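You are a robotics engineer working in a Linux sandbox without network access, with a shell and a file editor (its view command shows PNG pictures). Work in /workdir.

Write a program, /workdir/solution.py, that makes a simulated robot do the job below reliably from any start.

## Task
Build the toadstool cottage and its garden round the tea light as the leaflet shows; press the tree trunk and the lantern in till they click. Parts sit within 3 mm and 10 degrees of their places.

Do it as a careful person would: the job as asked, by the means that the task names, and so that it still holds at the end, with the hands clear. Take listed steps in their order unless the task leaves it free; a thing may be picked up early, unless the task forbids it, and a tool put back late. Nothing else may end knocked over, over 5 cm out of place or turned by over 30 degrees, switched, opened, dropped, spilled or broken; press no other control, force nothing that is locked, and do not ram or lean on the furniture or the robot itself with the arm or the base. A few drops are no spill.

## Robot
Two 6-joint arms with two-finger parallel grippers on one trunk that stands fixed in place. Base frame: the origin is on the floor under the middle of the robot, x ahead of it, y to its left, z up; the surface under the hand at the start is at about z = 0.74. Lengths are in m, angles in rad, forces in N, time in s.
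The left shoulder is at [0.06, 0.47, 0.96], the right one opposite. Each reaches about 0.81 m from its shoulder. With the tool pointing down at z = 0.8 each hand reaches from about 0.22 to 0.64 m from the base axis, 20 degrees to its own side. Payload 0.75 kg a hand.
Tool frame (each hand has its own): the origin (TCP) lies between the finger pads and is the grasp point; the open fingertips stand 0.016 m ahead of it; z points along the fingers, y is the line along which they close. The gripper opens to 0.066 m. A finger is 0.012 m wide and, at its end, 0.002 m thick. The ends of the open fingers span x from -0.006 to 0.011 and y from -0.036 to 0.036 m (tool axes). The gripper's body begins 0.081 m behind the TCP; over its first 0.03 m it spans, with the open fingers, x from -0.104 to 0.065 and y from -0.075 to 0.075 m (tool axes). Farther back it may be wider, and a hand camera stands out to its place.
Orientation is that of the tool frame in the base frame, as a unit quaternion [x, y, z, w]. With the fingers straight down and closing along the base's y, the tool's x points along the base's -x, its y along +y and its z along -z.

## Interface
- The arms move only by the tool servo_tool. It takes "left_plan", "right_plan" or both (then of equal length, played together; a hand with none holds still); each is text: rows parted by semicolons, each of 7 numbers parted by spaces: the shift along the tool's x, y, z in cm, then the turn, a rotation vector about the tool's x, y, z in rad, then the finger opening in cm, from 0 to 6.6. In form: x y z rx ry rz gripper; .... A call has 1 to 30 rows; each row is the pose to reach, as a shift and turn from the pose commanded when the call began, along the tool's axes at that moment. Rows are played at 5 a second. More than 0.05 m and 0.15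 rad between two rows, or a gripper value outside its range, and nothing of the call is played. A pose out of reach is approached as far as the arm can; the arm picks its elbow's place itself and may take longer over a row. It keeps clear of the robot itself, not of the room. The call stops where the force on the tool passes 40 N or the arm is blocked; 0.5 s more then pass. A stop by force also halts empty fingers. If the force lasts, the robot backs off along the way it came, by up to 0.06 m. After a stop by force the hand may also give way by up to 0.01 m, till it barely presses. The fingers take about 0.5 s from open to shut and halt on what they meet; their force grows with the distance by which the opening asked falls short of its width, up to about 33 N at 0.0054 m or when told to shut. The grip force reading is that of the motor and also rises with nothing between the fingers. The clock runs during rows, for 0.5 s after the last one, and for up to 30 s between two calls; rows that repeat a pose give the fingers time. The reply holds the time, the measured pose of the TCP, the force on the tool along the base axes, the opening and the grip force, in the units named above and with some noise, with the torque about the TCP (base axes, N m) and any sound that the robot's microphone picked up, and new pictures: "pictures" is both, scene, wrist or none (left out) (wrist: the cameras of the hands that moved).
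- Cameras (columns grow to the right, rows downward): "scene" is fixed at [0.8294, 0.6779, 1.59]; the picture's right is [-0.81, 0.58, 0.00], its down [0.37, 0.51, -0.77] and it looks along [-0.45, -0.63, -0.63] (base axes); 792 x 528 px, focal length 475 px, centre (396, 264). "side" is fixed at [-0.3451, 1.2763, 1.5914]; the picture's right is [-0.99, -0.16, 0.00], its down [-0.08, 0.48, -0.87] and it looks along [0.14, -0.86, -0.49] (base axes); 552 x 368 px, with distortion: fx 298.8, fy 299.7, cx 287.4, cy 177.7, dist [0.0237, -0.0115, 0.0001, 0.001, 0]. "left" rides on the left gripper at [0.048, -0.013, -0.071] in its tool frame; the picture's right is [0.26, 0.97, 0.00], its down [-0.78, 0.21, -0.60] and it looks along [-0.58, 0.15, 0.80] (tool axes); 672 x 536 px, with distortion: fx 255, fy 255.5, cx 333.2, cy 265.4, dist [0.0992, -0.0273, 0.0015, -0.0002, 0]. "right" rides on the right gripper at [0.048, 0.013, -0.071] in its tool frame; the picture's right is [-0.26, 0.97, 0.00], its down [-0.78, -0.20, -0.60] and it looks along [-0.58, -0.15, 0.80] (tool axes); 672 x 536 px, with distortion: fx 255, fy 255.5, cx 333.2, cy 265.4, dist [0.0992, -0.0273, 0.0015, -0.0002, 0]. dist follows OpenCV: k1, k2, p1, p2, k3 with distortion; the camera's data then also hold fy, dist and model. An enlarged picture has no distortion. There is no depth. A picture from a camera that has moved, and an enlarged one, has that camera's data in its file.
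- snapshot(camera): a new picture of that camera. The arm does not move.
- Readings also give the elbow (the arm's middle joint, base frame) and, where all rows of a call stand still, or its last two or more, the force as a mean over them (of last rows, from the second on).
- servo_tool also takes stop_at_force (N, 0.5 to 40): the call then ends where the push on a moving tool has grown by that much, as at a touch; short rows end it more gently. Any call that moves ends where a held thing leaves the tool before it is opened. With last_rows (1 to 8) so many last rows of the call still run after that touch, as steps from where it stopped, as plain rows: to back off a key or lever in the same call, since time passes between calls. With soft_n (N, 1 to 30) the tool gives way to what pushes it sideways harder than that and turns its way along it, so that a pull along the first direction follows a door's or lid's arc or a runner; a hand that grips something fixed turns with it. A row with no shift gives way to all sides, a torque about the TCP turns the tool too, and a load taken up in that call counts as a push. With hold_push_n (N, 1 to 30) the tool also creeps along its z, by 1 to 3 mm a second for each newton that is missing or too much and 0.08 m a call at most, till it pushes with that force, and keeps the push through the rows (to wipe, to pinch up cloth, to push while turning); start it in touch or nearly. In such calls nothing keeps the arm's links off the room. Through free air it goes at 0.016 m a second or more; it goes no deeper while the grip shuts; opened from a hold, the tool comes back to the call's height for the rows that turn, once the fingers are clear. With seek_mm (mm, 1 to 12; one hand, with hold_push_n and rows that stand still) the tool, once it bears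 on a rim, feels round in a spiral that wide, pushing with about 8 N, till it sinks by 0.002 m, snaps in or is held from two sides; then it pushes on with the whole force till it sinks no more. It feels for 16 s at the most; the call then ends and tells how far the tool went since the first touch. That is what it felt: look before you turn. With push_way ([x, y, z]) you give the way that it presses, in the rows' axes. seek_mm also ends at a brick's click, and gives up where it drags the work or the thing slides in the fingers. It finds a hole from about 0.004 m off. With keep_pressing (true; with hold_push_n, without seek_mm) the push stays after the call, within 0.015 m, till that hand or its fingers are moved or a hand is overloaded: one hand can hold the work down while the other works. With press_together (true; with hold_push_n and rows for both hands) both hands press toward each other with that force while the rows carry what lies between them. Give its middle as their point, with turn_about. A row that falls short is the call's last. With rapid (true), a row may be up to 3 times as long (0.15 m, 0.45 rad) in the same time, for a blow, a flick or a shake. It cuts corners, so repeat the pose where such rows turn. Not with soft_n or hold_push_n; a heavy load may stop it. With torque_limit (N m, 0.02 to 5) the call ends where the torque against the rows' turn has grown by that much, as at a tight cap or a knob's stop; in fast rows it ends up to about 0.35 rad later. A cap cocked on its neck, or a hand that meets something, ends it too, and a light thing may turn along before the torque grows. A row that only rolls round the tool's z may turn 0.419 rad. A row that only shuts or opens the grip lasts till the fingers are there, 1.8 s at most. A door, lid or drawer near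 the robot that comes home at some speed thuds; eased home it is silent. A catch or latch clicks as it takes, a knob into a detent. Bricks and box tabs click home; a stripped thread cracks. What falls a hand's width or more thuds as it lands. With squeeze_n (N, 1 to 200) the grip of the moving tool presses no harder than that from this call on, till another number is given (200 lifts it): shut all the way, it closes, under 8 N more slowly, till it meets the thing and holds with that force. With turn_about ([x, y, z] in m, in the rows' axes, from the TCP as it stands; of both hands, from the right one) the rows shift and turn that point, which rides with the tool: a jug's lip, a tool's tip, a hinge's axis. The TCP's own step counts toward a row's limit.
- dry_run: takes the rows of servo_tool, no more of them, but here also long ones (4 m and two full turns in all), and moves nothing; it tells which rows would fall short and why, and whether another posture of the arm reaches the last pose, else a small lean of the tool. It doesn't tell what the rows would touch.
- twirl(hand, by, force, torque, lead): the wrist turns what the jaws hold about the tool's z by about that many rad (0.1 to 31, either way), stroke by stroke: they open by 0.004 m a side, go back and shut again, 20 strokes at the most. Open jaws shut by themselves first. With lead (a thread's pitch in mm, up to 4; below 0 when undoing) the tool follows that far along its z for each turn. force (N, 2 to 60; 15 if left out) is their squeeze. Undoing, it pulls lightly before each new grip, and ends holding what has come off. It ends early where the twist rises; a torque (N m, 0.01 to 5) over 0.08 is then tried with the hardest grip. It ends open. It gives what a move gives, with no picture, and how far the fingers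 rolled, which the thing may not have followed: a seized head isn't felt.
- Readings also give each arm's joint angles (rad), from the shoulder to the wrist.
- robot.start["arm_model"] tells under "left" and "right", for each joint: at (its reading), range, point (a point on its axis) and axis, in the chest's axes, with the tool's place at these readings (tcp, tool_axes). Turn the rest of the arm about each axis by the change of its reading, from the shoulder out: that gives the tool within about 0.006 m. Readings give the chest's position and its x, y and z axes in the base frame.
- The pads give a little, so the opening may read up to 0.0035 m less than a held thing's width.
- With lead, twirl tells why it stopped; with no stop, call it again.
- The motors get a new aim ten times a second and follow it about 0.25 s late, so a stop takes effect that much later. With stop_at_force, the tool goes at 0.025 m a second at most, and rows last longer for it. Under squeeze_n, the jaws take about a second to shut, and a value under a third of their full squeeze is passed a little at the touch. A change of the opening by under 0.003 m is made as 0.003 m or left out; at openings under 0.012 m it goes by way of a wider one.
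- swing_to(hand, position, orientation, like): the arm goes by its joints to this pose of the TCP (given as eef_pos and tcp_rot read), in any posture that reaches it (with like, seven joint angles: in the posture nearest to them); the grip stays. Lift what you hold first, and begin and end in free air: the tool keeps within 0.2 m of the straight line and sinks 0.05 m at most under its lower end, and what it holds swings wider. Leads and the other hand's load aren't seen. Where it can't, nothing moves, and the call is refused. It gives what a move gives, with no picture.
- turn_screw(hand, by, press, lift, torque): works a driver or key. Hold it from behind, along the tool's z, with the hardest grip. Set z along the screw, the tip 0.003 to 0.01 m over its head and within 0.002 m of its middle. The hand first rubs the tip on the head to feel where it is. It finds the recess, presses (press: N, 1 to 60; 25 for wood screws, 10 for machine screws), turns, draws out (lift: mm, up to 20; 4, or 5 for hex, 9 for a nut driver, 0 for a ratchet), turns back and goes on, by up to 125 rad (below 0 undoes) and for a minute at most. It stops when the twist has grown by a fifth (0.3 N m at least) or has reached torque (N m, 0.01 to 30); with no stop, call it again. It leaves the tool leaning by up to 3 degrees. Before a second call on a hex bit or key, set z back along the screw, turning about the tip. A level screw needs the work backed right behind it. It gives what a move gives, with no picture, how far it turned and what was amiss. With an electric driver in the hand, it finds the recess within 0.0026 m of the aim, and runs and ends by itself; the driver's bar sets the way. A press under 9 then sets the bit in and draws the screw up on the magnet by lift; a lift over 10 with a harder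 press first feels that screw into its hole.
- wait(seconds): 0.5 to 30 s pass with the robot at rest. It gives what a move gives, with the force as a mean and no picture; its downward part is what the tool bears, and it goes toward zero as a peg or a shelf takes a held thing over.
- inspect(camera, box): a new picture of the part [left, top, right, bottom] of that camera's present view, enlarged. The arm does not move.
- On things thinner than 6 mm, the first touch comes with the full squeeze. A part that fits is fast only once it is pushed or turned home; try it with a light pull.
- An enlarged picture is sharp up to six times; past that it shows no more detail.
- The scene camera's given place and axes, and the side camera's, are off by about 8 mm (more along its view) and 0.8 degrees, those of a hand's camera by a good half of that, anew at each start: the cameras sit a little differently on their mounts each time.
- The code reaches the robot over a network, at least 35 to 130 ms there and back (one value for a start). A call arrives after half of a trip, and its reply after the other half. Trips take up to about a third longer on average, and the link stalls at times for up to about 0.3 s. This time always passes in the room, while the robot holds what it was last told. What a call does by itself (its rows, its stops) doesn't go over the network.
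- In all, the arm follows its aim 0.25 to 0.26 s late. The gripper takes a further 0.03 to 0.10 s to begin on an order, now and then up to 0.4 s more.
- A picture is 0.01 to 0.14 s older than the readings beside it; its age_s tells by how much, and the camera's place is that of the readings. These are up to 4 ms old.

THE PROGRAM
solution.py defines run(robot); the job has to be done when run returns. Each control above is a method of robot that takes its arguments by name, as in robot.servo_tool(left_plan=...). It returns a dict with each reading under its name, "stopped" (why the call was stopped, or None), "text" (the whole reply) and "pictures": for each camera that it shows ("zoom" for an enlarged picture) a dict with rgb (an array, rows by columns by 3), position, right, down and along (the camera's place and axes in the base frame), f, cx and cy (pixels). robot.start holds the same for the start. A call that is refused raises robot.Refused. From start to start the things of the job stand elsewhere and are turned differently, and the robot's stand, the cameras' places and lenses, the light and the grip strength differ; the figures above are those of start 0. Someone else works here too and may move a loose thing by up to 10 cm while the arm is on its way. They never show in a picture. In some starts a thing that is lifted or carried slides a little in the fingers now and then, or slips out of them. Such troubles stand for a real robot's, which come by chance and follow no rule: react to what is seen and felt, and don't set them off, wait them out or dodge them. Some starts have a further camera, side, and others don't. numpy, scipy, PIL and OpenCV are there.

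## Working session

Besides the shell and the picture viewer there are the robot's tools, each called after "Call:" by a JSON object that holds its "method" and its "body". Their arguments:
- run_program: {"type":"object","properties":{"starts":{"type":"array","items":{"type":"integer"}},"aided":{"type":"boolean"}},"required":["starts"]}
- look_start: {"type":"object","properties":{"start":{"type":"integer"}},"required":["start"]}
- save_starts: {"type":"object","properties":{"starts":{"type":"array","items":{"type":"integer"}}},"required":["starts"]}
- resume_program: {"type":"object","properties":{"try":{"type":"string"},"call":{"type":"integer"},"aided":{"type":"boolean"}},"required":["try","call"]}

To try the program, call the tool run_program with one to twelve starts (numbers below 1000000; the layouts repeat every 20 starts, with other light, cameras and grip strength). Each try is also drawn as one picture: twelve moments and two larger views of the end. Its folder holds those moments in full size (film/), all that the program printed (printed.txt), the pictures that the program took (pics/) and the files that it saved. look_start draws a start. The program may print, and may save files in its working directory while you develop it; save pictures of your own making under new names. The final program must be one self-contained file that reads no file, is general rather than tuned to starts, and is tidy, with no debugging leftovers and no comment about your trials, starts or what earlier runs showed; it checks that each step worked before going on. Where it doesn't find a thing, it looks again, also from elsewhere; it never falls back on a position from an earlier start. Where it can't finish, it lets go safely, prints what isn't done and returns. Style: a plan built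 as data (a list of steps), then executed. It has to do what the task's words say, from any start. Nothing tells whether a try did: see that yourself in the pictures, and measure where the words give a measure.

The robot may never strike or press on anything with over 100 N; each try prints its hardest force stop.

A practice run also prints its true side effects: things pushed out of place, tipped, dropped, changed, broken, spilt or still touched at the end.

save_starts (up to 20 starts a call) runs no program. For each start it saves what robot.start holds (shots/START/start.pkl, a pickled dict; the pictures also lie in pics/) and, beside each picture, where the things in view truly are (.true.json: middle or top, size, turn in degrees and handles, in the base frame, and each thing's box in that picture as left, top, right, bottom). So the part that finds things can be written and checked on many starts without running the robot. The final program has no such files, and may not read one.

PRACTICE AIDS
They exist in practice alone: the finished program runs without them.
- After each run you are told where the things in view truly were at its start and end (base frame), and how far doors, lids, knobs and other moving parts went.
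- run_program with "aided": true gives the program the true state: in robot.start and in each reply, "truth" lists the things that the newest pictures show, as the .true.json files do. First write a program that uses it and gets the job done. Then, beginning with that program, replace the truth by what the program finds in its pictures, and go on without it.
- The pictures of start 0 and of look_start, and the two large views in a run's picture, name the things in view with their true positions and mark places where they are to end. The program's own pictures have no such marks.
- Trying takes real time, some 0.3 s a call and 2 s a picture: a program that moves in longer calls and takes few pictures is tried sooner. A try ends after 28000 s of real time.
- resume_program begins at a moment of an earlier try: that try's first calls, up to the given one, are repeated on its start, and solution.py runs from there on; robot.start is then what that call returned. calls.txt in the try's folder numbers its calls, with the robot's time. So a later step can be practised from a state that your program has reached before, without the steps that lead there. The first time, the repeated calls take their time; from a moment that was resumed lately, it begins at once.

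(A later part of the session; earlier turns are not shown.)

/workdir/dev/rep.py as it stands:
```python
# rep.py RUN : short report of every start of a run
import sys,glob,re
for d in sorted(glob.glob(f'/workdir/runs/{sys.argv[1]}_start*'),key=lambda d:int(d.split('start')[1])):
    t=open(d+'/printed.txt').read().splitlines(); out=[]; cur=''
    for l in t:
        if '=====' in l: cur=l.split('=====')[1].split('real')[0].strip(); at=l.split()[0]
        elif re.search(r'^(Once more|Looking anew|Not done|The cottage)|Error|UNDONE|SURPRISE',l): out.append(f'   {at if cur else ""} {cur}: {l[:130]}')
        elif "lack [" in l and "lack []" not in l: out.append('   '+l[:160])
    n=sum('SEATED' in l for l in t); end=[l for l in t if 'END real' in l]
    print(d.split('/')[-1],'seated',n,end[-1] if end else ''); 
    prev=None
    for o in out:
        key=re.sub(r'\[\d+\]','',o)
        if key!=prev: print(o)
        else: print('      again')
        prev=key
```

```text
truly, at the start (base frame, m): electric tea light middle [0.333, 0.248, 0.764], turned 119.0 degrees; cottage wall middle [0.505, 0.215, 0.774], turned -82.0 degrees; brown door panel middle [0.323, -0.177, 0.767], turned -159.0 degrees; blue window panel middle [0.631, 0.221, 0.759], turned -70.0 degrees; blue window panel middle [0.428, 0.253, 0.759], turned 146.0 degrees; red toadstool roof middle [0.458, -0.132, 0.774], turned 156.0 degrees; white roof spot middle [0.459, 0.35, 0.759], turned 66.0 degrees; white roof spot middle [0.343, 0.081, 0.759], turned 34.0 degrees; white roof spot middle [0.55, 0.353, 0.759], turned -6.0 degrees; white roof spot middle [0.324, 0.127, 0.759], turned 161.0 degrees; large tree tier middle [0.64, 0.35, 0.756], turned -66.0 degrees; medium tree tier middle [0.415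, -0.276, 0.756], turned 66.0 degrees; small tree tier middle [0.5, 0.305, 0.761], turned -90.0 degrees; white fence middle [0.595, -0.115, 0.771], turned -90.0 degrees; white fence middle [0.595, -0.19, 0.771], turned -90.0 degrees; tree trunk middle [0.595, -0.25, 0.788], turned -90.0 degrees
truly, at the end (base frame, m): electric tea light middle [0.538, 0.074, 0.785], turned 53.0 degrees; cottage wall middle [0.538, 0.074, 0.794], turned -90.0 degrees; brown door panel middle [0.514, 0.074, 0.794], turned -90.0 degrees; blue window panel middle [0.538, 0.05, 0.801], turned 0.0 degrees; blue window panel middle [0.538, 0.099, 0.801], turned 0.0 degrees; red toadstool roof middle [0.538, 0.074, 0.837], turned -180.0 degrees; white roof spot middle [0.538, 0.101, 0.837], turned 168.0 degrees; white roof spot middle [0.565, 0.074, 0.837], turned 163.0 degrees; white roof spot middle [0.511, 0.073, 0.838], turned -8.0 degrees; large tree tier middle [0.546, -0.003, 0.797], turned -90.0 degrees; medium tree tier middle [0.546, -0.004, 0.813], turned -90.0 degrees; small tree tier middle [0.546, -0.003, 0.833], turned 151.0 degrees; white fence middle [0.492, 0.112, 0.777], turned -118.0 degrees; white fence middle [0.484, 0.032, 0.777], turned -90.0 degrees; tree trunk middle [0.546, -0.004, 0.795], turned -39.0 degrees; garden lantern middle [0.5, -0.012, 0.787], turned 73.0 degrees
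ed [-0.04  1.38 -0.53] lag [  0.83  35.01   4.87 -30.12  10.11   7.25]
[870]   TEXT ['heard: snap'] {'heard': 'snap'}
[870]   press [  0.03  -0.01 -16.91] F [ 0.17 -0.14 14.73] M [ 0.05 -0.17  0.06] moved [-1.07 -0.94 -1.24] lag [  1.03  43.28   8.45 -30.15  17.61   7.77]
[873]   slide left [ 0.18 -0.11 25.  ] short [ 4.17 -7.36 20.37] F [ 0.51 -0.61 -2.86]
[876]   m279 lantern s=0.90 n=507 d(  0.1  -0.0   0.0)mm (  0.1   0.1   0.0)deg doubt 0.12
[876]     height 0.1 aside 0.05 turn 0.2
[876] SEATED lantern d( -0.0   0.0   0.1)mm (  0.1   0.2  -0.0)deg
[905] CONFIRM ['tea light 0.00/0 0.0', 'door 0.74/80 1.4', 'window 0.00/0 0.0', 'window 0.00/0 0.0', 'spot 0.67/112 1.5', 'spot 0.69/108 1.3', 'spot 0.65/80 1.3', 'spot 0.56/65 1.1', 'large tier 0.00/0 0.0', 'medium tier 0.00/0 0.0', 'small tier 0.77/160 0.3', 'fence 0.66/187 0.5', 'fence 0.53/151 0.8', 'lantern 0.68/190 0.3']
[905] SURVEY new: [] lack [] moved [('block', 1.6)]
The cottage and its garden are built.
[905] END real 2716
                                                                                                                                                                                                                                                                                                                                                                                                                                                                                                                                                                                                                                                                                                                                                                                                                                                                                                                                                                                                                                                                                                                                                                                                                                                                                                                                                                                                                                                          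                                                                                                  .

start 49: the program ran to its end; ended at 2203 s after 1015 calls; force stops 0; side effects: none; picture: runs/026_start49/film.png
truly, at the start (base frame, m): electric tea light middle [0.472, -0.048, 0.764], turned 164.0 degrees; cottage wall middle [0.475, 0.252, 0.774], turned -169.0 degrees; brown door panel middle [0.373, 0.211, 0.767], turned -72.0 degrees; blue window panel middle [0.384, 0.141, 0.759], turned 41.0 degrees; blue window panel middle [0.366, -0.008, 0.759], turned 155.0 degrees; red toadstool roof middle [0.481, -0.181, 0.774], turned 112.0 degrees; white roof spot middle [0.477, 0.349, 0.75], turned 175.0 degrees; white roof spot middle [0.618, 0.347, 0.75], turned -160.0 degrees; white roof spot middle [0.699, 0.214, 0.75], turned 30.0 degrees; white roof spot middle [0.616, 0.236, 0.759], turned -5.0 degrees; large tree tier middle [0.399, 0.272, 0.757], turned 57.0 degrees; medium tree tier middle [0.487, -0.292, 0.756], turned 65.0 degrees; small tree tier middle [0.55, 0.255, 0.761], turned -90.0 degrees; white fence middle [0.645, -0.165, 0.771], turned -90.0 degrees; white fence middle [0.645, -0.24, 0.771], turned -90.0 degrees; tree trunk middle [0.645, -0.3, 0.788], turned -90.0 degrees
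truly, at the end (base frame, m): cottage wall middle [0.589, 0.024, 0.794], turned -89.0 degrees; brown door panel middle [0.565, 0.023, 0.794], turned -89.0 degrees; blue window panel middle [0.589, 0.048, 0.801], turned -179.0 degrees; red toadstool roof middle [0.589, 0.025, 0.837], turned -179.0 degrees; white roof spot middle [0.562, 0.024, 0.837], turned 164.0 degrees; white roof spot middle [0.588, 0.051, 0.837], turned 169.0 degrees; white roof spot middle [0.589, -0.002, 0.837], turned 74.0 degrees; white roof spot middle [0.615, 0.025, 0.837], turned -16.0 degrees; large tree tier middle [0.598, -0.053, 0.797], turned 111.0 degrees; medium tree tier middle [0.598, -0.053, 0.813], turned -50.0 degrees; small tree tier middle [0.598, -0.053, 0.833], turned 150.0 degrees; white fence middle [0.542, 0.062, 0.777], turned -117.0 degrees; white fence middle [0.536, -0.018, 0.777], turned -89.0 degrees; tree trunk middle [0.598, -0.053, 0.795], turned -89.0 degrees; garden lantern middle [0.552, -0.062, 0.787], turned -74.0 degrees; pink mailer right inner wall middle [0.495, 0.676, 0.741], turned to 0.0 degrees (shut 90.0, open 0.0)
truly, parts that move: pink mailer right inner wall turns from 90 (shut) to 0 (open) degrees: 0 at the start, 0 to 0 on the way, 0 at the end
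[0.1  0.   0.07] moved [-0.04 -0.   -0.22] lag [  3.29  26.48   9.64 -24.93  -1.71   3.62]
[981]   TEXT ['heard: snap'] {'heard': 'snap'}
[981]   press [ -0.04  -0.08 -11.27] F [1.53 1.03 8.52] M [0.17 0.02 0.  ] moved [ 0.62 -0.11 -0.92] lag [  0.01  28.3   12.78 -30.24  -3.19   0.6 ]
[984]   slide right [-0.12  0.03 25.  ] short [3.11 1.43 9.18] F [ 6.06  2.77 -3.84]
[987]   m308 lantern s=0.75 n=557 d(  0.0  -0.3  -0.1)mm (  0.4  -0.3   0.0)deg doubt 0.14
[987]     height -0.5 aside 0.16 turn 0.7
[987] SEATED lantern d( -0.1  -0.1  -0.5)mm (  0.5  -0.5   0.0)deg
[1015] CONFIRM ['tea light 0.00/0 0.0', 'door 0.57/76 1.6', 'window 0.00/0 0.0', 'window 0.00/0 0.0', 'spot 0.75/80 1.4', 'spot 0.63/64 1.1', 'spot 0.77/63 1.4', 'spot 0.48/57 0.4', 'large tier 0.00/0 0.0', 'medium tier 0.00/0 0.0', 'small tier 0.80/161 0.5', 'fence 0.63/184 0.9', 'fence 0.72/183 1.1', 'lantern 0.79/186 0.7']
[1015] SURVEY new: [] lack [] moved []
The cottage and its garden are built.
[1015] END real 3044
                                                                                                                                                                                                                                                                                                                                                                                                                                                                                                                                                                                                                                                                                                                                                                                                                                                                                                                                                                                                                                                                                                                                                                                                                                                                                                                                                                                                                                                          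                                                                                                  .

start 51: the program ran to its end; ended at 1440 s after 510 calls; force stops 0; side effects: none; picture: runs/026_start51/film.png
truly, at the start (base frame, m): electric tea light middle [0.273, -0.038, 0.764], turned 140.0 degrees; cottage wall middle [0.455, 0.065, 0.774], turned -82.0 degrees; brown door panel middle [0.288, -0.206, 0.767], turned -121.0 degrees; blue window panel middle [0.29, 0.153, 0.759], turned -103.0 degrees; blue window panel middle [0.378, -0.002, 0.759], turned 90.0 degrees; red toadstool roof middle [0.45, -0.285, 0.774], turned -78.0 degrees; white roof spot middle [0.353, 0.177, 0.759], turned 59.0 degrees; white roof spot middle [0.48, 0.2, 0.759], turned -94.0 degrees; white roof spot middle [0.381, 0.087, 0.759], turned 170.0 degrees; white roof spot middle [0.485, 0.235, 0.759], turned -110.0 degrees; large tree tier middle [0.601, 0.259, 0.748], turned -26.0 degrees; medium tree tier middle [0.6, -0.177, 0.752], turned 10.0 degrees; small tree tier middle [0.45, 0.155, 0.761], turned -90.0 degrees; white fence middle [0.545, -0.265, 0.771], turned -90.0 degrees; white fence middle [0.545, -0.34, 0.771], turned -90.0 degrees; tree trunk middle [0.545, -0.4, 0.788], turned -90.0 degrees
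truly, at the end (base frame, m): cottage wall middle [0.487, -0.075, 0.794], turned -90.0 degrees; brown door panel middle [0.462, -0.075, 0.794], turned -90.0 degrees; blue window panel middle [0.486, -0.051, 0.801], turned 180.0 degrees; blue window panel middle [0.487, -0.099, 0.801], turned 0.0 degrees; red toadstool roof middle [0.455, -0.133, 0.818], turned -120.0 degrees; white roof spot middle [0.353, 0.177, 0.759], turned 59.0 degrees; white roof spot middle [0.48, 0.2, 0.759], turned -94.0 degrees; white roof spot middle [0.381, 0.087, 0.759], turned 170.0 degrees; white roof spot middle [0.485, 0.235, 0.759], turned -110.0 degrees; large tree tier middle [0.601, 0.259, 0.748], turned -26.0 degrees; medium tree tier middle [0.6, -0.177, 0.752], turned 10.0 degrees; small tree tier middle [0.45, 0.155, 0.761], turned -90.0 degrees; white fence middle [0.545, -0.265, 0.771], turned -90.0 degrees; white fence middle [0.545, -0.34, 0.771], turned -90.0 degrees; tree trunk middle [0.545, -0.4, 0.788], turned -90.0 degrees; garden lantern middle [0.514, -0.402, 0.756], turned -26.0 degrees
54 0.5']
[479] SURVEY new: [] lack ['roof', 'window'] moved [('block', 1.6)]
[479] ===== 4 window real 1656 clock 1301.1
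Looking anew, as the window has not been found.
[505] CONFIRM ['door 0.26/92 0.9', 'window 0.51/164 0.7', 'tea light 0.48/45 1.0']
[505] SURVEY new: [('door', [593.0, 490.0, 5.0])] lack ['roof', 'window'] moved [('rack', 3.0)]
[505] ===== 3 door real 1788 clock 1396.3
[505] PICK door left [593.21 490.2    4.58] tilt 34 w 28.0 open 39.0 q [-0.26  0.77  1.53  0.87  0.86  1.48]
[506]   look left NO GRID
[507]   m91 door s=0.43 n=374 d( -2.8   2.2  -0.5)mm (  4.2  -4.9  19.4)deg doubt 0.33
[507] SURPRISE the door lies otherwise than it seemed
[507] PICK door left [595.29 489.63   2.35] tilt 40 w 28.0 open 39.0 q [-0.29  0.91  1.29  0.85  1.13 -1.92]
[508]   look left NO GRID
[509]   m92 door FAILED
Looking anew, as the door is not where it was expected.
  File "solution.py", line 2380, in work
    self.survey()
    
 RuntimeError('too many rounds')
[510] END real 1820
                                                                                                                                                                                                                                                                                                                                                                                                                                                                                                                                                                                                                                                                                                                                                                                                                                                                                                                                                                                                                                                                                                                                                                                                                                                                                                                                                                                                                                                                                                                                                            .

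start 45: the program ran to its end; ended at 2236 s after 1055 calls; force stops 0; side effects: none; picture: runs/026_start45/film.png
truly, at the start (base frame, m): electric tea light middle [0.627, -0.114, 0.764], turned -10.0 degrees; cottage wall middle [0.356, 0.03, 0.774], turned 25.0 degrees; brown door panel middle [0.335, 0.158, 0.767], turned 88.0 degrees; blue window panel middle [0.563, 0.33, 0.759], turned -171.0 degrees; blue window panel middle [0.303, -0.123, 0.755], turned -3.0 degrees; red toadstool roof middle [0.481, -0.188, 0.774], turned -3.0 degrees; white roof spot middle [0.633, 0.091, 0.759], turned 129.0 degrees; white roof spot middle [0.32, 0.303, 0.759], turned -170.0 degrees; white roof spot middle [0.629, 0.136, 0.759], turned 82.0 degrees; white roof spot middle [0.424, 0.015, 0.759], turned 111.0 degrees; large tree tier middle [0.472, 0.313, 0.757], turned 40.0 degrees; medium tree tier middle [0.358, -0.166, 0.756], turned -15.0 degrees; small tree tier middle [0.5, 0.255, 0.761], turned -90.0 degrees; white fence middle [0.595, -0.165, 0.771], turned -90.0 degrees; white fence middle [0.595, -0.24, 0.771], turned -90.0 degrees; tree trunk middle [0.595, -0.3, 0.788], turned -90.0 degrees
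truly, at the end (base frame, m): cottage wall middle [0.538, 0.023, 0.794], turned -89.0 degrees; brown door panel middle [0.514, 0.022, 0.794], turned -89.0 degrees; blue window panel middle [0.538, 0.047, 0.801], turned -179.0 degrees; blue window panel middle [0.538, -0.002, 0.801], turned -179.0 degrees; red toadstool roof middle [0.537, 0.024, 0.837], turned -89.0 degrees; white roof spot middle [0.564, 0.024, 0.837], turned 164.0 degrees; white roof spot middle [0.51, 0.023, 0.837], turned -129.0 degrees; white roof spot middle [0.537, 0.051, 0.837], turned 140.0 degrees; white roof spot middle [0.538, -0.003, 0.837], turned 140.0 degrees; large tree tier middle [0.547, -0.054, 0.797], turned -10.0 degrees; medium tree tier middle [0.547, -0.054, 0.813], turned 70.0 degrees; small tree tier middle [0.547, -0.054, 0.833], turned -169.0 degrees; white fence middle [0.492, 0.061, 0.777], turned -118.0 degrees; white fence middle [0.484, -0.019, 0.777], turned -90.0 degrees; tree trunk middle [0.547, -0.055, 0.795], turned -83.0 degrees; garden lantern middle [0.501, -0.063, 0.787], turned 148.0 degrees
 lag [ -3.19  20.66   3.09 -11.75  -0.4   -2.77]
[1021]   TEXT ['heard: snap'] {'heard': 'snap'}
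[1021]   press [ 0.04 -0.03 -5.64] F [-0.35 -0.24  5.27] M [ 0.04 -0.08  0.17] moved [-0.16  0.81 -0.98] lag [ -1.74  24.31   3.8  -20.61  -1.55   7.93]
[1024]   slide left [-0.09  0.02 25.  ] short [ 1.48 -1.64  4.2 ] F [ 4.05 -5.71 -3.98]
[1027]   m303 lantern s=0.87 n=571 d(  0.2  -0.4  -0.1)mm (  0.5   0.7  -0.0)deg doubt 0.12
[1027]     height -0.1 aside 0.12 turn 1.0
[1027] SEATED lantern d( -0.0  -0.1  -0.1)mm (  0.5   0.9  -0.0)deg
[1055] CONFIRM ['tea light 0.00/0 0.0', 'door 0.52/74 1.9', 'window 0.00/0 0.0', 'window 0.00/0 0.0', 'spot 0.73/86 1.4', 'spot 0.69/98 1.0', 'spot 0.53/75 0.8', 'spot 0.62/58 1.2', 'large tier 0.00/0 0.0', 'medium tier 0.00/0 0.0', 'small tier 0.74/176 0.8', 'fence 0.52/141 0.3', 'fence 0.50/120 0.7', 'lantern 0.62/193 0.4']
[1055] SURVEY new: [('block', [515.0, -279.0, 7.0])] lack [] moved []
The cottage and its garden are built.
[1055] END real 3098
                                                                                                                                                                                                                                                                                                                                                                                                                                                                                                                                                                                                                                                                                                                                                                                                                                                                                                                                                                                                                                                                                                                                                                                                                                                                                                                                                                                                                                                                                                                                                           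 .

start 40: the program ran to its end; ended at 2184 s after 983 calls; force stops 0; side effects: none; picture: runs/026_start40/film.png
truly, at the start (base frame, m): electric tea light middle [0.431, 0.011, 0.764], turned -13.0 degrees; cottage wall middle [0.322, 0.289, 0.774], turned 92.0 degrees; brown door panel middle [0.347, 0.223, 0.767], turned 145.0 degrees; blue window panel middle [0.615, 0.068, 0.759], turned 107.0 degrees; blue window panel middle [0.557, -0.28, 0.759], turned -125.0 degrees; red toadstool roof middle [0.463, -0.211, 0.774], turned -133.0 degrees; white roof spot middle [0.558, 0.359, 0.75], turned 164.0 degrees; white roof spot middle [0.422, 0.208, 0.759], turned -104.0 degrees; white roof spot middle [0.44, -0.054, 0.759], turned 47.0 degrees; white roof spot middle [0.507, 0.152, 0.759], turned 63.0 degrees; large tree tier middle [0.419, 0.327, 0.757], turned -116.0 degrees; medium tree tier middle [0.654, -0.129, 0.748], turned 79.0 degrees; small tree tier middle [0.5, 0.255, 0.761], turned -90.0 degrees; white fence middle [0.595, -0.165, 0.771], turned -90.0 degrees; white fence middle [0.595, -0.24, 0.771], turned -90.0 degrees; tree trunk middle [0.595, -0.3, 0.788], turned -90.0 degrees
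truly, at the end (base frame, m): cottage wall middle [0.538, 0.023, 0.794], turned -90.0 degrees; brown door panel middle [0.514, 0.023, 0.794], turned -90.0 degrees; blue window panel middle [0.538, 0.048, 0.801], turned -180.0 degrees; red toadstool roof middle [0.539, 0.024, 0.837], turned -180.0 degrees; white roof spot middle [0.512, 0.024, 0.837], turned 163.0 degrees; white roof spot middle [0.539, 0.051, 0.837], turned -139.0 degrees; white roof spot middle [0.539, -0.003, 0.837], turned 41.0 degrees; white roof spot middle [0.566, 0.024, 0.837], turned 18.0 degrees; large tree tier middle [0.546, -0.054, 0.797], turned -170.0 degrees; medium tree tier middle [0.546, -0.054, 0.813], turned 110.0 degrees; small tree tier middle [0.546, -0.054, 0.833], turned -10.0 degrees; white fence middle [0.492, 0.061, 0.777], turned -118.0 degrees; white fence middle [0.484, -0.018, 0.777], turned -90.0 degrees; tree trunk middle [0.546, -0.054, 0.795], turned -81.0 degrees; garden lantern middle [0.5, -0.062, 0.787], turned -110.0 degrees; pink mailer right inner wall middle [0.445, 0.676, 0.741], turned to 0.0 degrees (shut 90.0, open 0.0)
truly, parts that move: pink mailer right inner wall turns from 90 (shut) to 0 (open) degrees: 0 at the start, 0 to 0 on the way, 0 at the end
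 0.49  0.55]
[950]   TEXT ['heard: snap'] {'heard': 'snap'}
[950]   press [-0.02 -0.09 -8.45] F [0.67 0.55 6.19] M [0.06 0.   0.03] moved [-0.31 -0.63 -0.94] lag [-1.43 23.69  9.75 -9.53  4.25 -3.25]
[953]   slide right [-0.1   0.02 25.  ] short [ 1.81 -0.31  0.2 ] F [ 0.41  0.37 -2.85]
[956]   m286 base s=0.79 n=319 d(  0.2  -0.6   0.1)mm (  0.5  -0.2  -0.1)deg doubt 0.11
[956]   m287 lantern s=0.87 n=542 d(  0.1  -0.9  -0.3)mm (  0.4  -0.2   0.0)deg doubt 0.13
[956]     height 0.2 aside 0.25 turn 0.2
[956] SEATED lantern d(  0.1  -0.2   0.2)mm ( -0.2   0.1   0.0)deg
[983] CONFIRM ['tea light 0.00/0 0.0', 'door 0.63/32 1.8', 'window 0.00/0 0.0', 'window 0.00/0 0.0', 'spot 0.69/94 1.2', 'spot 0.76/51 1.2', 'spot 0.59/73 1.5', 'spot 0.71/79 1.1', 'large tier 0.00/0 0.0', 'medium tier 0.00/0 0.0', 'small tier 0.73/165 1.0', 'fence 0.58/171 0.4', 'fence 0.60/144 0.4', 'lantern 0.74/242 0.4']
[983] SURVEY new: [] lack [] moved []
The cottage and its garden are built.
[983] END real 2970
                                                                                                                                                                                                                                                                                                                                                                                                                                                                                                                                                                                                                                                                                                                                                                                                                                                                                                                                                                                                                                                                                                                                                                                                                                                                                                                                                                                                                                                          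                                                                                                  .
```

```bash
cd /workdir && dev/py dev/rep.py 026 2>&1 | cut -c1-260
```

```text
026_start40 seated 17 [983] END real 2970
   [411] 8 spot: Once more, as the spot has shifted in the fingers.
   [621] 13 small tier: Once more, as the small tier has shifted in the fingers.
      again
   [621] 13 small tier: Looking anew, as the small tier can't be put there as it is held.
   [800] 15 fence: Looking anew, as the fence is not where it was expected.
   [913] 16 lantern: The cottage and its garden are built.
026_start43 seated 17 [905] END real 2716
   [233] 5 roof: Looking anew, as the roof is not where it was expected.
   [773] 16 lantern: Looking anew, as the right arm was stopped: stopped in row 1 (right hand): the force on the tool passed its limit at 40 N (the rea
   [813] 16 lantern: The cottage and its garden are built.
026_start45 seated 17 [1055] END real 3098
   [125] 2 door: Once more, as the door has shifted in the fingers.
   [549] 10 trunk: Once more, as the trunk has shifted in the fingers.
   [628] 11 large tier: Looking anew, as the large tier is not where it was expected.
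   [971] 16 lantern: The cottage and its garden are built.
026_start46 seated 17 [905] END real 2760
   [519] 11 large tier: Once more, as the large tier has shifted in the fingers.
   [661] 14 fence: Once more, as the fence has shifted in the fingers.
   [724] 15 fence: [750] SURPRISE the fence lies otherwise than it seemed
      again
   [724] 15 fence: Looking anew, as the left arm was stopped: stopped in row 24 (left hand): the held thing left the tool; the commanded pose is now 
   [829] 16 lantern: The cottage and its garden are built.
026_start47 seated 17 [855] END real 2694
   [778] 16 lantern: The cottage and its garden are built.
026_start49 seated 17 [1015] END real 3044
   [429] 9 spot: Looking anew, as the spot can't be put there as it is held.
   [563] 11 large tier: Looking anew, as the large tier is not where it was expected.
   [595] 11 large tier: Once more, as the large tier has shifted in the fingers.
   [827] 14 fence: Once more, as the fence has shifted in the fingers.
   [939] 16 lantern: The cottage and its garden are built.
026_start51 seated 5 [510] END real 1820
   [268] 5 roof: Once more, as the roof has shifted in the fingers.
   [268] 5 roof: Looking anew, as the right arm was stopped: stopped in row 4 (right hand): the held thing left the tool; the commanded pose is now
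   [351] SURVEY new: [] lack ['roof', 'window'] moved []
   [351] 4 window: Looking anew, as the window has not been found.
   [376] SURVEY new: [] lack ['roof', 'window'] moved [('rack', 2.4)]
   [376] 4 window: Looking anew, as the window has not been found.
   [402] SURVEY new: [] lack ['roof', 'window'] moved [('rack', 1.9)]
   [402] 4 window: Looking anew, as the window has not been found.
   [428] SURVEY new: [] lack ['roof', 'window'] moved []
   [428] 4 window: Looking anew, as the window has not been found.
   [454] SURVEY new: [] lack ['roof', 'window'] moved [('block', 2.4)]
   [454] 4 window: Looking anew, as the window has not been found.
   [479] SURVEY new: [] lack ['roof', 'window'] moved [('block', 1.6)]
   [479] 4 window: Looking anew, as the window has not been found.
   [505] SURVEY new: [('door', [593.0, 490.0, 5.0])] lack ['roof', 'window'] moved [('rack', 3.0)]
   [505] 3 door: [507] SURPRISE the door lies otherwise than it seemed
   [505] 3 door: Looking anew, as the door is not where it was expected.
   [505] 3 door:  RuntimeError('too many rounds')
026_start52 seated 17 [874] END real 2795
   [674] 15 fence: Looking anew, as the fingers have not closed on the fence.
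   [794] 16 lantern: The cottage and its garden are built.
026_start55 seated 17 [1016] END real 3066
   [480] 9 spot: Looking anew, as the spot can't be put there as it is held.
   [699] 12 medium tier: Looking anew, as the medium tier is not where it was expected.
   [862] 15 fence: [885] SURPRISE the fence lies otherwise than it seemed
      again
   [927] 16 lantern: The cottage and its garden are built.
026_start56 seated 11 [1415] END real 4247
    : Looking anew, as the base has not been found.
      again
      again
      again
   [133] SURVEY new: 15 lack ['base', 'trunk', 'fence', 'spot'] moved []
   [133] 0 tea light: Looking anew, as the base has not been found.
   [158] SURVEY new: [('base', [533.0, 51.0, 13.0]), ('rack', [600.0, -177.0, 7.0]), ('wall', [542.0, 363.0, 23.0]), ('tea light', [392.0, 400.0, 8.0]), ('small ti
   [158] 0 tea light: [160] SURPRISE the tea light lies otherwise than it seemed
      again
      again
      again
   [158] 0 tea light: Looking anew, as the tea light is not where it was expected.
   [200] SURVEY new: [('rack', [597.0, -182.0, 14.0]), ('wall', [543.0, 362.0, 24.0]), ('tea light', [391.0, 401.0, 9.0]), ('small tier', [505.0, 305.0, 12.0]), ('
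   [200] 0 tea light: Once more, as the tea light doesn't go into its seat.
      again
      again
   [200] 0 tea light: Looking anew, as the tea light doesn't go into its seat.
   [1157] 6 spot: [1160] SURPRISE the spot lies otherwise than it seemed
   [1199] 7 spot: [1203] SURPRISE the spot lies otherwise than it seemed
   [1199] 7 spot: Once more, as the spot has shifted in the fingers.
   [1292] 9 spot: [1296] SURPRISE the spot lies otherwise than it seemed
   [1373] 11 large tier: Looking anew, as the right arm was stopped: stopped in row 4 (right hand): the held thing left the tool; the commanded pose is now
   [1373] 11 large tier:  RuntimeError('too many rounds')
026_start58 seated 17 [1201] END real 3365
   [745] 14 fence: Once more, as the fence has shifted in the fingers.
   [745] 14 fence: Once more, as the fence doesn't go into its seat.
   [983] 16 lantern: Looking anew, as the lantern is not where it was expected.
   [983] 16 lantern: Looking anew, as the fingers don't get round the lantern.
   [1084] 16 lantern: [1104] SURPRISE the lantern lies otherwise than it seemed
   [1084] 16 lantern: The cottage and its garden are built.
026_start59 seated 17 [1195] END real 3551
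   [258] 5 roof: Looking anew, as the roof is not where it was expected.
   [372] 7 spot: Looking anew, as the left arm was stopped: stopped in row 4 (left hand): the held thing left the tool; the commanded pose is now t
   [535] 9 spot: Looking anew, as the spot is not where it was expected.
   [772] 12 medium tier: Once more, as the medium tier has shifted in the fingers.
   [834] 13 small tier: Once more, as the small tier has shifted in the fingers.
   [834] 13 small tier: Looking anew, as the left arm was stopped: stopped in row 10 (left hand): the held thing left the tool; the commanded pose is now 
   [1120] 16 lantern: The cottage and its garden are built.
```

```bash
cd /workdir && grep -n "" runs/026_start51/printed.txt | sed -n '/===== 5 roof/,$p' | cut -c1-260 | head -90; ls runs/026_start51/film
```

```text
161:[268] ===== 5 roof real 904 clock 588.0
162:[268] PICK roof right [ 454.96 -275.01   24.96] tilt 15 w 15.0 open 26.0 q [ 0.36  0.4   1.96  0.32  0.57 -0.63]
163:[272]   m79 roof s=0.92 n=769 d( -0.0   0.0  -0.1)mm ( -0.0   0.0   0.2)deg doubt 0.07
164:[276]   m80 roof s=0.93 n=1075 d(  0.0  -0.0  -0.0)mm (  0.1  -0.1   0.0)deg doubt 0.05
165:[277]   settle right d( -1.1  -0.4  -1.5)mm ( -0.0   0.0  -0.0)deg x1 left [-0.03  0.44 -2.14]
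166:[279]   slide right [  0.09   0.5  -15.15] short [-0.13 -0.78 -0.71] F [0.99 0.19 1.98]
167:[280]   m81 roof s=0.94 n=392 d(  0.0  -0.0  -0.0)mm (  0.2  -0.2  -0.2)deg doubt 0.08
168:[281]   fingers right span 0.0 opening 13.4 grip 18.2
169:[281]   held  pad in thing [ 0.35  0.91 45.5 ]
170:[282]   slide right [ 0.  0. 35.] short [0.89 0.53 1.34] F [ 0.23 -0.22 -4.03]
171:[283]   m82 roof s=0.94 n=373 d( -0.3   0.4   1.0)mm (  0.5  -0.4   0.4)deg doubt 0.08
172:[283] PLACE roof [491.66 -65.16  63.1 ] tilt 14 drop 0 open 26.3 q [0.73 0.71 1.14 0.06 1.03 0.15]
173:[288]   m84 roof s=0.84 n=650 d( -0.1  -0.1  -0.4)mm ( -0.2   0.3   0.3)deg doubt 0.05
174:[288]     height 13.3 aside 1.34 turn 0.9
175:[296]   settle right d(  1.3  -0.1  -1.8)mm (  0.0   0.0   0.0)deg x8 left [ 0.53 -0.46 -0.17]
176:[300]   m85 wall s=0.78 n=512 d(  0.2   0.7  -1.1)mm (  3.4   0.0   1.0)deg doubt 0.13
177:[300]   m86 roof s=0.89 n=650 d(  1.1   1.9  -2.7)mm (  2.0  -1.3   4.0)deg doubt 0.05
178:[300]     height 9.9 aside 4.54 turn 3.6
179:[301]   slide right [ 0.01 -0.69 11.98] short [-0.24  0.12 -0.31] F [ 0.13  0.31 -3.82]
180:Once more, as the roof has shifted in the fingers.
181:[301] PLACE roof [491.66 -65.16  63.1 ] tilt 13 drop 0 open 26.3 q [0.74 0.73 1.08 0.03 1.1  0.25]
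182:[307]   m87 wall s=0.68 n=473 d( -0.2   0.6   0.1)mm (  0.1  -0.0  -1.0)deg doubt 0.19
183:[307]   m88 roof s=0.89 n=645 d(  0.1   0.0   0.2)mm (  0.2  -0.0   0.0)deg doubt 0.05
184:[307]     height 11.4 aside 3.00 turn 3.6
185:[315]   settle right d(  0.6   2.9  -0.1)mm ( -3.4  -0.3  -1.1)deg x8 left [-0.37 -0.26 -2.17]
186:[319]   m90 roof s=0.89 n=646 d(  0.0  -0.2  -0.2)mm ( -0.2  -0.2   0.1)deg doubt 0.06
187:[319]     height 13.0 aside 0.86 turn 0.6
188:[322]   TEXT ['stopped in row 4 (right hand): the held thing left the tool; the commanded pose is now the measured one'] {}
189:Looking anew, as the right arm was stopped: stopped in row 4 (right hand): the held thing left the tool; the commanded pose is now the measured one.
190:[351] CONFIRM ['tea light 0.00/0 0.0', 'door 0.62/59 0.9', 'window 0.51/138 1.0', 'window 0.02/118 0.2']
191:[351] SURVEY new: [] lack ['roof', 'window'] moved []
192:[351] ===== 4 window real 1164 clock 820.3
193:Looking anew, as the window has not been found.
194:[376] CONFIRM ['tea light 0.31/35 1.0', 'door 0.52/76 0.7', 'window 0.41/169 0.8']
195:[376] SURVEY new: [] lack ['roof', 'window'] moved [('rack', 2.4)]
196:[376] ===== 4 window real 1268 clock 918.4
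197:Looking anew, as the window has not been found.
198:[402] CONFIRM ['tea light 0.16/71 0.9', 'door 0.50/127 1.0', 'window 0.42/193 0.6']
199:[402] SURVEY new: [] lack ['roof', 'window'] moved [('rack', 1.9)]
200:[402] ===== 4 window real 1367 clock 1014.9
201:Looking anew, as the window has not been found.
202:[428] CONFIRM ['door 0.47/137 1.0', 'window 0.53/260 0.9', 'tea light 0.50/42 1.1']
203:[428] SURVEY new: [] lack ['roof', 'window'] moved []
204:[428] ===== 4 window real 1470 clock 1109.7
205:Looking anew, as the window has not been found.
206:[430]   look left NO GRID
207:[454] CONFIRM ['door 0.47/76 0.8', 'window 0.47/190 0.8', 'tea light 0.16/71 0.9']
208:[454] SURVEY new: [] lack ['roof', 'window'] moved [('block', 2.4)]
209:[454] ===== 4 window real 1564 clock 1206.0
210:Looking anew, as the window has not been found.
211:[456]   look left NO GRID
212:[479] CONFIRM ['door 0.55/64 0.7', 'window 0.40/188 1.1', 'tea light 0.06/54 0.5']
213:[479] SURVEY new: [] lack ['roof', 'window'] moved [('block', 1.6)]
214:[479] ===== 4 window real 1656 clock 1301.1
215:Looking anew, as the window has not been found.
216:[505] CONFIRM ['door 0.26/92 0.9', 'window 0.51/164 0.7', 'tea light 0.48/45 1.0']
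217:[505] SURVEY new: [('door', [593.0, 490.0, 5.0])] lack ['roof', 'window'] moved [('rack', 3.0)]
218:[505] ===== 3 door real 1788 clock 1396.3
219:[505] PICK door left [593.21 490.2    4.58] tilt 34 w 28.0 open 39.0 q [-0.26  0.77  1.53  0.87  0.86  1.48]
220:[506]   look left NO GRID
221:[507]   m91 door s=0.43 n=374 d( -2.8   2.2  -0.5)mm (  4.2  -4.9  19.4)deg doubt 0.33
222:[507] SURPRISE the door lies otherwise than it seemed
223:[507] PICK door left [595.29 489.63   2.35] tilt 40 w 28.0 open 39.0 q [-0.29  0.91  1.29  0.85  1.13 -1.92]
224:[508]   look left NO GRID
225:[509]   m92 door FAILED
226:Looking anew, as the door is not where it was expected.
227:  File "solution.py", line 2380, in work
228:    self.survey()
229:    
230: RuntimeError('too many rounds')
231:[510] END real 1820
232:                                                                                                                                                                                                                                                                
00_0s.png
01_38s.png
02_75s.png
03_174s.png
04_248s.png
05_343s.png
06_483s.png
07_665s.png
08_885s.png
09_1094s.png
10_1290s.png
11_1440s.png
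```

View /workdir/runs/026_start51/film.png

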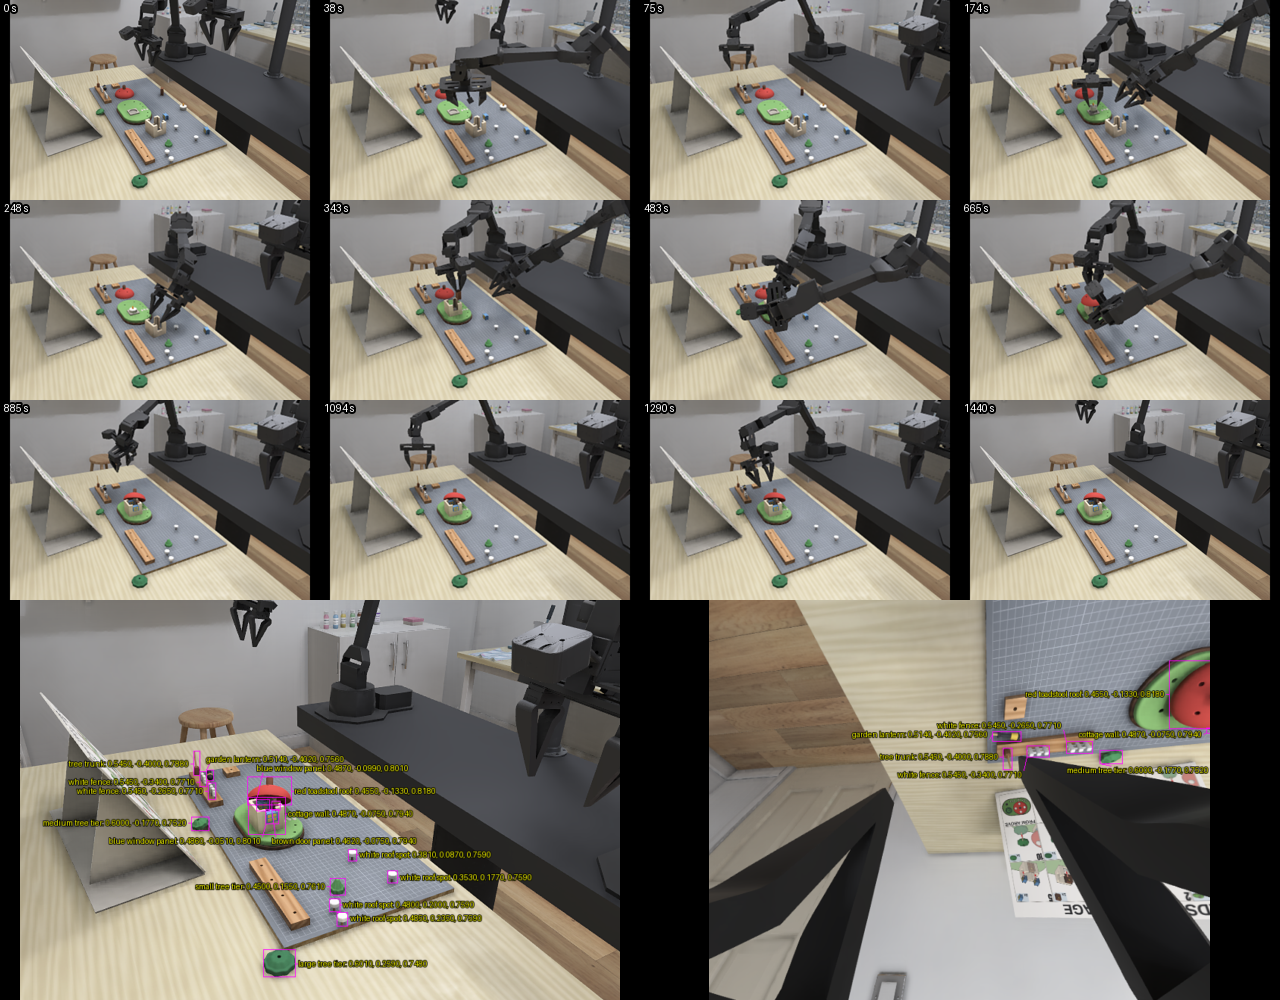

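```bash
cd /workdir && cat src/i_world.py
```

```text
# ---------------------------------------------------------------- finding things

MAT_SIZE, MAT_THICKNESS = np.array([0.32, 0.68]), 9 * MM
WORKSPACE = np.array([[0.2, -0.52], [0.76, 0.48]])
DOUBTFUL, CONFIRMED, CLEAR = 0.35, 0.5, 0.7     # scores of a fit
IN_SIGHT = 60       # outline points that have to be in view for a fit to tell anything


class Thing(Body):
    def __init__(self, name, T):
        super().__init__(KINDS[name].shape, T)
        self.name, self.kind = name, KINDS[name]
        self.host = None        # the thing that it has been built into
        self.seat = None        # its pose in the frame of that thing
        self.moves = 0          # how often it has been put down on the mat
        self.views = []         # that have shown it since it last moved

    def straighten(self):
        """Gives a built thing the lean and the height of its seat, which pictures of a small part of it tell poorly."""
        seat = self.host.T @ self.seat
        R = shortest_turn(self.T[:3, 2], seat[:3, 2]) @ self.T[:3, :3]
        self.T = pose(R, [*(self.centre - R @ self.shape.centre)[:2], seat[2, 3]])

    def strays(self, goal, angle, distance):
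        """Whether it is turned or shifted by more than this from a pose that looks like the goal."""
        goal = self.kind.nearest(goal, self.T)
        return norm(difference(goal, self.T)[:3]) > angle or norm(apply(goal, self.shape.centre) - self.centre) > distance


class Volume:
    """For each cell of a box over the table, the share of the views that show each paint there."""
    STEP = 3 * MM
    PAINTS = sorted({kind.paint for kind in KINDS.values()} | {"mat"})

    def __init__(self, views, bounds, top=0.055):
        xs, ys = (np.arange(low, high, self.STEP) for low, high in np.transpose(bounds))
        self.axes = xs, ys, np.arange(-6 * MM, top, self.STEP)
        votes = np.zeros([len(axis) for axis in self.axes] + [len(self.PAINTS) + 1], np.float32)
        for view in views:
            likeness = self.likeness(view)
            for k, z in enumerate(self.axes[2]):
                pixels = view.level_map(xs, ys, z)
                away = (xs[:, None] - view.eye[0]) ** 2 + (ys - view.eye[1]) ** 2
                i, j = np.nonzero(view.shows(pixels) & (away < min(0.36, 3 * (view.eye[2] - z)) ** 2))
                u, v = (pixels[i, j] / 2 + 0.25).astype(int).T
                votes[i, j, k] += likeness[v, u]
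        votes /= np.maximum(votes[..., -1:] + 0.5, 2.5)
        self.shares = dict(zip(self.PAINTS, np.moveaxis(votes, -1, 0)))

    def likeness(self, view):
        """Per pixel of the halved picture: how like each paint it is and, last, whether it is free of the fingers."""
        tone = tones(cv2.resize(view.rgb, None, fx=0.5, fy=0.5, interpolation=cv2.INTER_AREA) * np.float32(view.balance))
        apart = np.stack([unlikeness(tone, PAINTS[paint]) for paint in self.PAINTS + ["table"]], -1)
        like = np.clip(1 + (apart.min(-1, keepdims=True) - apart) / 2, 0, 1) / (1 + (apart / 3.5) ** 4)
        like[..., :-1] *= np.clip(0.3 + (apart[..., -1:] - apart[..., :-1]) / 1.5, 0, 1)
        like[..., -1] = 1
        for finger in view.screens:
            for piece in finger.shape.pieces:
                corners = cv2.convexHull(np.int32(view.project(apply(finger.T, piece.points * MM)) / 2))
                like[cv2.fillConvexPoly(np.zeros(like.shape[:2], np.uint8), corners, 1) > 0] = 0
        return like

    def point(self, cell):
        return np.array([axis[k] for axis, k in zip(self.axes, cell)])

    def peaks(self, paint, size):
        """The places where a lump of this paint and size is likeliest, best first."""
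        smooth = ndimage.gaussian_filter(self.shares[paint], size / 3.5 / self.STEP, mode="nearest", truncate=2.5)
        width = 2 * int(size.max() / self.STEP) + 5
        smooth -= ndimage.uniform_filter(smooth, (width, width, 1))
        cells = np.argwhere((smooth == ndimage.maximum_filter(smooth, 5)) & (smooth > 0.1))
        return [self.point(cell) for cell in cells[np.argsort(-smooth[tuple(cells.T)])]]

    def best_shift(self, paint, points, shifts):
        """Of these shifts, the one that puts the points most into the paint, and the share that they get."""
        share = self.shares[paint]
        cells = np.round((points + shifts[:, None] - self.point((0, 0, 0))) / self.STEP).astype(int)
        means = share[tuple(np.clip(cells, 0, np.array(share.shape) - 1).T)].mean(0) - 3 * shifts[:, 2] - 0.5 * norm(shifts)
        return shifts[means.argmax()], means.max()

    def erase(self, body, margin=4 * MM, rest=0.0):
        """Fades the paints in and round a body that accounts for them."""
        corners = apply(body.T, body.shape.points)
        window = tuple(slice(*np.searchsorted(axis, (low - margin, high + margin)))
                       for axis, low, high in zip(self.axes, corners.min(0), corners.max(0)))
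        points = np.stack(np.meshgrid(*(axis[part] for axis, part in zip(self.axes, window)), indexing="ij"), -1)
        near = np.array([body.shape.distance(layer.reshape(-1, 3)) < margin for layer in apply(inverse(body.T), points)], bool)
        for share in self.shares.values():
            share[window][near.reshape(points.shape[:3])] *= rest

    def mat(self):
        """The mat's least and greatest corner."""
        shares = ndimage.uniform_filter(self.shares["mat"][..., 2], np.round(MAT_SIZE / self.STEP).astype(int), mode="constant")
        middle = self.point(np.unravel_index(shares.argmax(), shares.shape))
        return np.array([middle - MAT_SIZE / 2, middle + MAT_SIZE / 2])

    def leaflets(self, beyond):
        """Wedges over the large white areas beyond this x, where a leaflet leans away on its stand."""
        white = ndimage.binary_opening((self.shares["white"][..., 0] > 0.4) & (self.axes[0] > beyond)[:, None], np.ones((3, 3)))
        areas, count = ndimage.label(ndimage.binary_dilation(white, iterations=2))
        wedges = []
        for cells in (np.argwhere(white & (areas == k + 1)) for k in range(count)):
            if np.ptp(cells[:, 1]) * self.STEP > 0.08:
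                foot = np.array([[*self.point(cell), -MAT_THICKNESS] for cell in cells[ConvexHull(cells).vertices]])
                corners = np.vstack([foot, *(foot + (0.18, y, z) for y in (-0.12, 0.12) for z in (0, 0.18))])
                wedges.append(Body(Shape([solid("white", corners / MM)]), np.eye(4)))
        return wedges


def best_views(views, point, count, others=()):
    """Those of the views that show the point from near by and from different sides."""
    probes = point + np.array([(0, 0, 0), (1, 0, 1), (-1, 0, 1), (0, 1, 1), (0, -1, 1)]) * 6 * MM

    def clear(view):
        return (view.shows(view.project(point), 10) and (point - view.eye) @ view.T[:3, 2] > 0.03
                and np.any([body.hides(view.eye, probes) for body in [*view.screens, *others]], axis=0).mean() < 0.5)
    left, chosen = [view for view in views if clear(view)], []
    while left and len(chosen) < count:
        left.sort(key=lambda view: norm(view.eye - point) * (1 + sum(
            np.exp(-angle_between(view.eye - point, other.eye - point) / 0.35) for other in chosen)))
        chosen.append(left.pop(0))
    return chosen


class World:
    """The mat with the leaflets behind it, and the things that have been found."""

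    def __init__(self, mat=WORKSPACE, leaflets=()):
        self.mat, self.leaflets, self.things = mat, list(leaflets), []
        corners = np.c_[mat, [-MAT_THICKNESS, 0]]
        self.slab = Body(Shape([block("mat", *((corners - corners.mean(0)) / MM))]), pose(p=corners.mean(0)))

    def named(self, name):
        return [thing for thing in self.things if thing.name == name]

    def move(self, thing, T):
        """Gives a thing a new pose, and takes along what has been built into it."""
        thing.T = T
        for other in self.things:
            if other.host is thing:
                self.move(other, T @ other.seat)

    def join(self, part, host, seats):
        """Counts a part as built into the nearest of these seats of the host."""
        part.host, part.seat = host, min(seats, key=lambda T: norm(apply(host.T @ T, part.shape.centre) - part.centre))
        self.things = [thing for thing in self.things if thing is not part] + [part]
        self.move(part, host.T @ part.seat)

    def floor(self, points, margin=2 * MM):
        """The height of the mat or the table under each point."""
        over = ((points[..., :2] > self.mat[0] - margin) & (points[..., :2] < self.mat[1] + margin)).all(-1)
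        return np.where(over, 0, -MAT_THICKNESS)

    def around(self, point, reach, but=()):
        return [body for body in self.things + self.leaflets
                if body not in but and norm(body.centre - point) < body.shape.radius + reach]

    def screens(self, point, but=()):
        """What may hide a thing at this point."""
        return self.around(point, 0.12, but) + [self.slab] * bool(self.floor(point, -0.04) < 0)

    def in_sight(self, thing, views):
        outlines = [visible_outline(view, thing, self.screens(thing.centre, [thing]), 5) for view in views]
        return sum(len(outline[0]) for outline in outlines if outline) >= IN_SIGHT

    def guesses(self, kind, rest, place, volume):
        """Likely poses of a kind that rests in this way with its painted part near the place."""
        painted = kind.painted
        probes = np.random.default_rng(0).permutation(painted.wire)[:120]
        probes = np.clip(probes, painted.low + 2 * MM, painted.high - 2 * MM)
        steps = np.linspace(-1, 1, 11) * max(0.5 * min(painted.radius, 0.06), 6 * MM)
        rises = np.arange(0, max(place[2] + 12 * MM, 10 * MM), 3 * MM)
        shifts = np.array(np.meshgrid(steps, steps, rises)).reshape(3, -1).T
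        found = []
        for yaw in np.arange(0, 360 / kind.turns if rest in (FOOT, HEAD) else 360, 15):
            R = rot_z(yaw * DEG) @ shortest_turn(rest, -UP)
            height = self.floor(place, -8 * MM) - (kind.shape.points @ R[2]).min()
            T = pose(R, [*(place - R @ painted.centre)[:2], height])
            shift, _ = volume.best_shift(kind.paint, apply(T, probes), shifts)
            shift, share = volume.best_shift(kind.paint, apply(T, probes), shift + shifts[::len(rises)] / 4)
            found.append((share, shifted(T, shift)))
        return [T for _, T in sorted(found, key=lambda entry: -entry[0])[:24 if kind.turns == ROUND else 12]]

    def recognise(self, kind, place, volume, views):
        """The best fit of a kind whose painted part lies about at this place."""
        shape, others = kind.shape, self.screens(place)
        views, prior = best_views(views, place, 7, others), certainty(12 * DEG, 6 * MM)
        best, spacing = Fit(np.eye(4), prior, 0.0, 0), 5 + 3 * (shape.radius > 0.04)

        def refined(T):
            return fit_body(shape, T, views, prior, (4, 2.5, 1.5, 0.8), others, spacing=spacing)

        for rest in kind.rests if len(views) > 1 else ():
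            rough = [fit_body(shape, T, views[:4], prior, (7, 4, 2), others, spacing=1.5 * spacing)
                     for T in self.guesses(kind, rest, place, volume)]
            best = max([best] + [refined(fit.T) for fit in sorted(rough, key=trust)[-3:]], key=trust)
            if trust(best) > 0.65:
                break
        middle, random = pose(p=shape.centre), np.random.default_rng(0)
        for _ in range(2 if trust(best) > 0.6 * DOUBTFUL else 0):
            best = max([best] + [refined(best.T @ middle @ pose(R) @ inverse(middle)) for R in kind.mistakes], key=evidence)
            if trust(best) > 0.62:
                break
            for step in random.normal(size=(12, 6)) * np.repeat([0.12, 3 * MM + 0.03 * shape.radius], 3):
                best = max(best, refined(nudged(best.T @ middle, step) @ inverse(middle)), key=trust)
        return best

    def find(self, name, count, volume, views, doubtful=()):
        """Looks for so many more things of a kind, and takes the likeliest into the world; doubtful ones compete by their trust."""
        kind, found = KINDS[name], dict(doubtful)
        size = kind.painted.high - kind.painted.low
        for place in volume.peaks(kind.paint, size)[:count + 3]:
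            place[2] = max(place[2], self.floor(place) + 0.35 * size.min())
            if any(body.distance(place[None], 1) < 2 * MM for body in [*self.things, *found] if body not in doubtful):
                continue
            fit = self.recognise(kind, place, volume, views)
            thing = Thing(name, fit.T)
            rivals = [other for other in found if other.gap(thing, MM) < 0]
            sunk = any(body.distance(apply(fit.T, kind.painted.wire), 1) < -4 * MM for body in self.things)
            if trust(fit) > max([DOUBTFUL] + [found[other] for other in rivals]) and not sunk:
                found = {other: value for other, value in found.items() if other not in rivals} | {thing: trust(fit)}
            if sum(value > CONFIRMED for value in found.values()) >= count:
                break
        things = sorted(found, key=found.get)[::-1][:count]
        self.things = self.things + things
        for thing in things:
            thing.views = best_views(views, thing.centre, 4, self.screens(thing.centre, [thing]))
            volume.erase(thing)

    def built_on(self, thing):
        """The thing and all that it carries."""
        return [thing] + [part for other in self.things if other.host is thing for part in self.built_on(other)]

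    def confirm(self, thing, views):
        """The trust that a thing is about where it should be, which a built one keeps unless it is seen to be gone."""
        others = self.screens(thing.centre, [thing])
        views = best_views(views, thing.centre, 7, [other for other in others if other not in self.built_on(thing)])
        fit = fit_body(thing.shape, thing.T, views, certainty(3 * DEG, 2 * MM), (4, 2.5, 1.5, 0.8), others)
        if thing.host:
            return fit.score + 0.2 + (fit.count < IN_SIGHT)
        if trust(fit) > DOUBTFUL:
            self.move(thing, fit.T)
            thing.views = views[:4]
        return trust(fit)

    def trace(self, thing, volume, views):
        """Finds a thing that may have been pushed and turned with all that it carries."""
        painted, prior = thing.kind.painted, certainty((DEG, DEG, 15 * DEG), (0.02, 0.02, MM))
        best = Fit(thing.T, prior, DOUBTFUL, IN_SIGHT)
        places = [thing.centre, *volume.peaks(thing.kind.paint, painted.high - painted.low)[:2]]
        for T in [nudged(thing.T, np.r_[0, 0, yaw * DEG, (place - thing.centre)[:2], 0]) for place in places for yaw in range(-45, 46, 15)]:
            near = best_views(views, T[:3, 3], 6)
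            for reaches in ((16, 12, 8, 6), (5, 3), (2, 1.5, 0.8)):
                self.move(thing, T)
                fit = fit_body(thing.shape, T, near, prior, reaches, self.screens(thing.centre, [thing]), spacing=8)
                T = fit.T
            best = max(best, fit, key=trust)
        self.move(thing, best.T)
        if best.score == DOUBTFUL:
            raise Mishap(f"the {thing.name} has not been found again")

    def update(self, volume, views):
        """Keeps the things that the views show at their places, and looks for all the others."""
        for leaflet in self.leaflets:
            volume.erase(leaflet, 0)
            volume.erase(leaflet, 0.04, 0.5)
        volume.erase(self.slab, -MM)
        for thing in self.things:
            if not thing.host and len(self.built_on(thing)) > 1 and self.confirm(thing, views) < CONFIRMED:
                self.trace(thing, volume, views)
        trusts = {thing: self.confirm(thing, views) for thing in self.things if len(self.built_on(thing)) == 1}
        self.things = [thing for thing in self.things if trusts.get(thing, 1) > CONFIRMED]
        for thing in self.things:
            volume.erase(thing)
        for name, kind in KINDS.items():
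            doubtful = {thing: value for thing, value in trusts.items() if thing.name == name and DOUBTFUL < value <= CONFIRMED}
            if len(self.named(name)) < kind.count:
                self.find(name, kind.count - len(self.named(name)), volume, views, doubtful)
```

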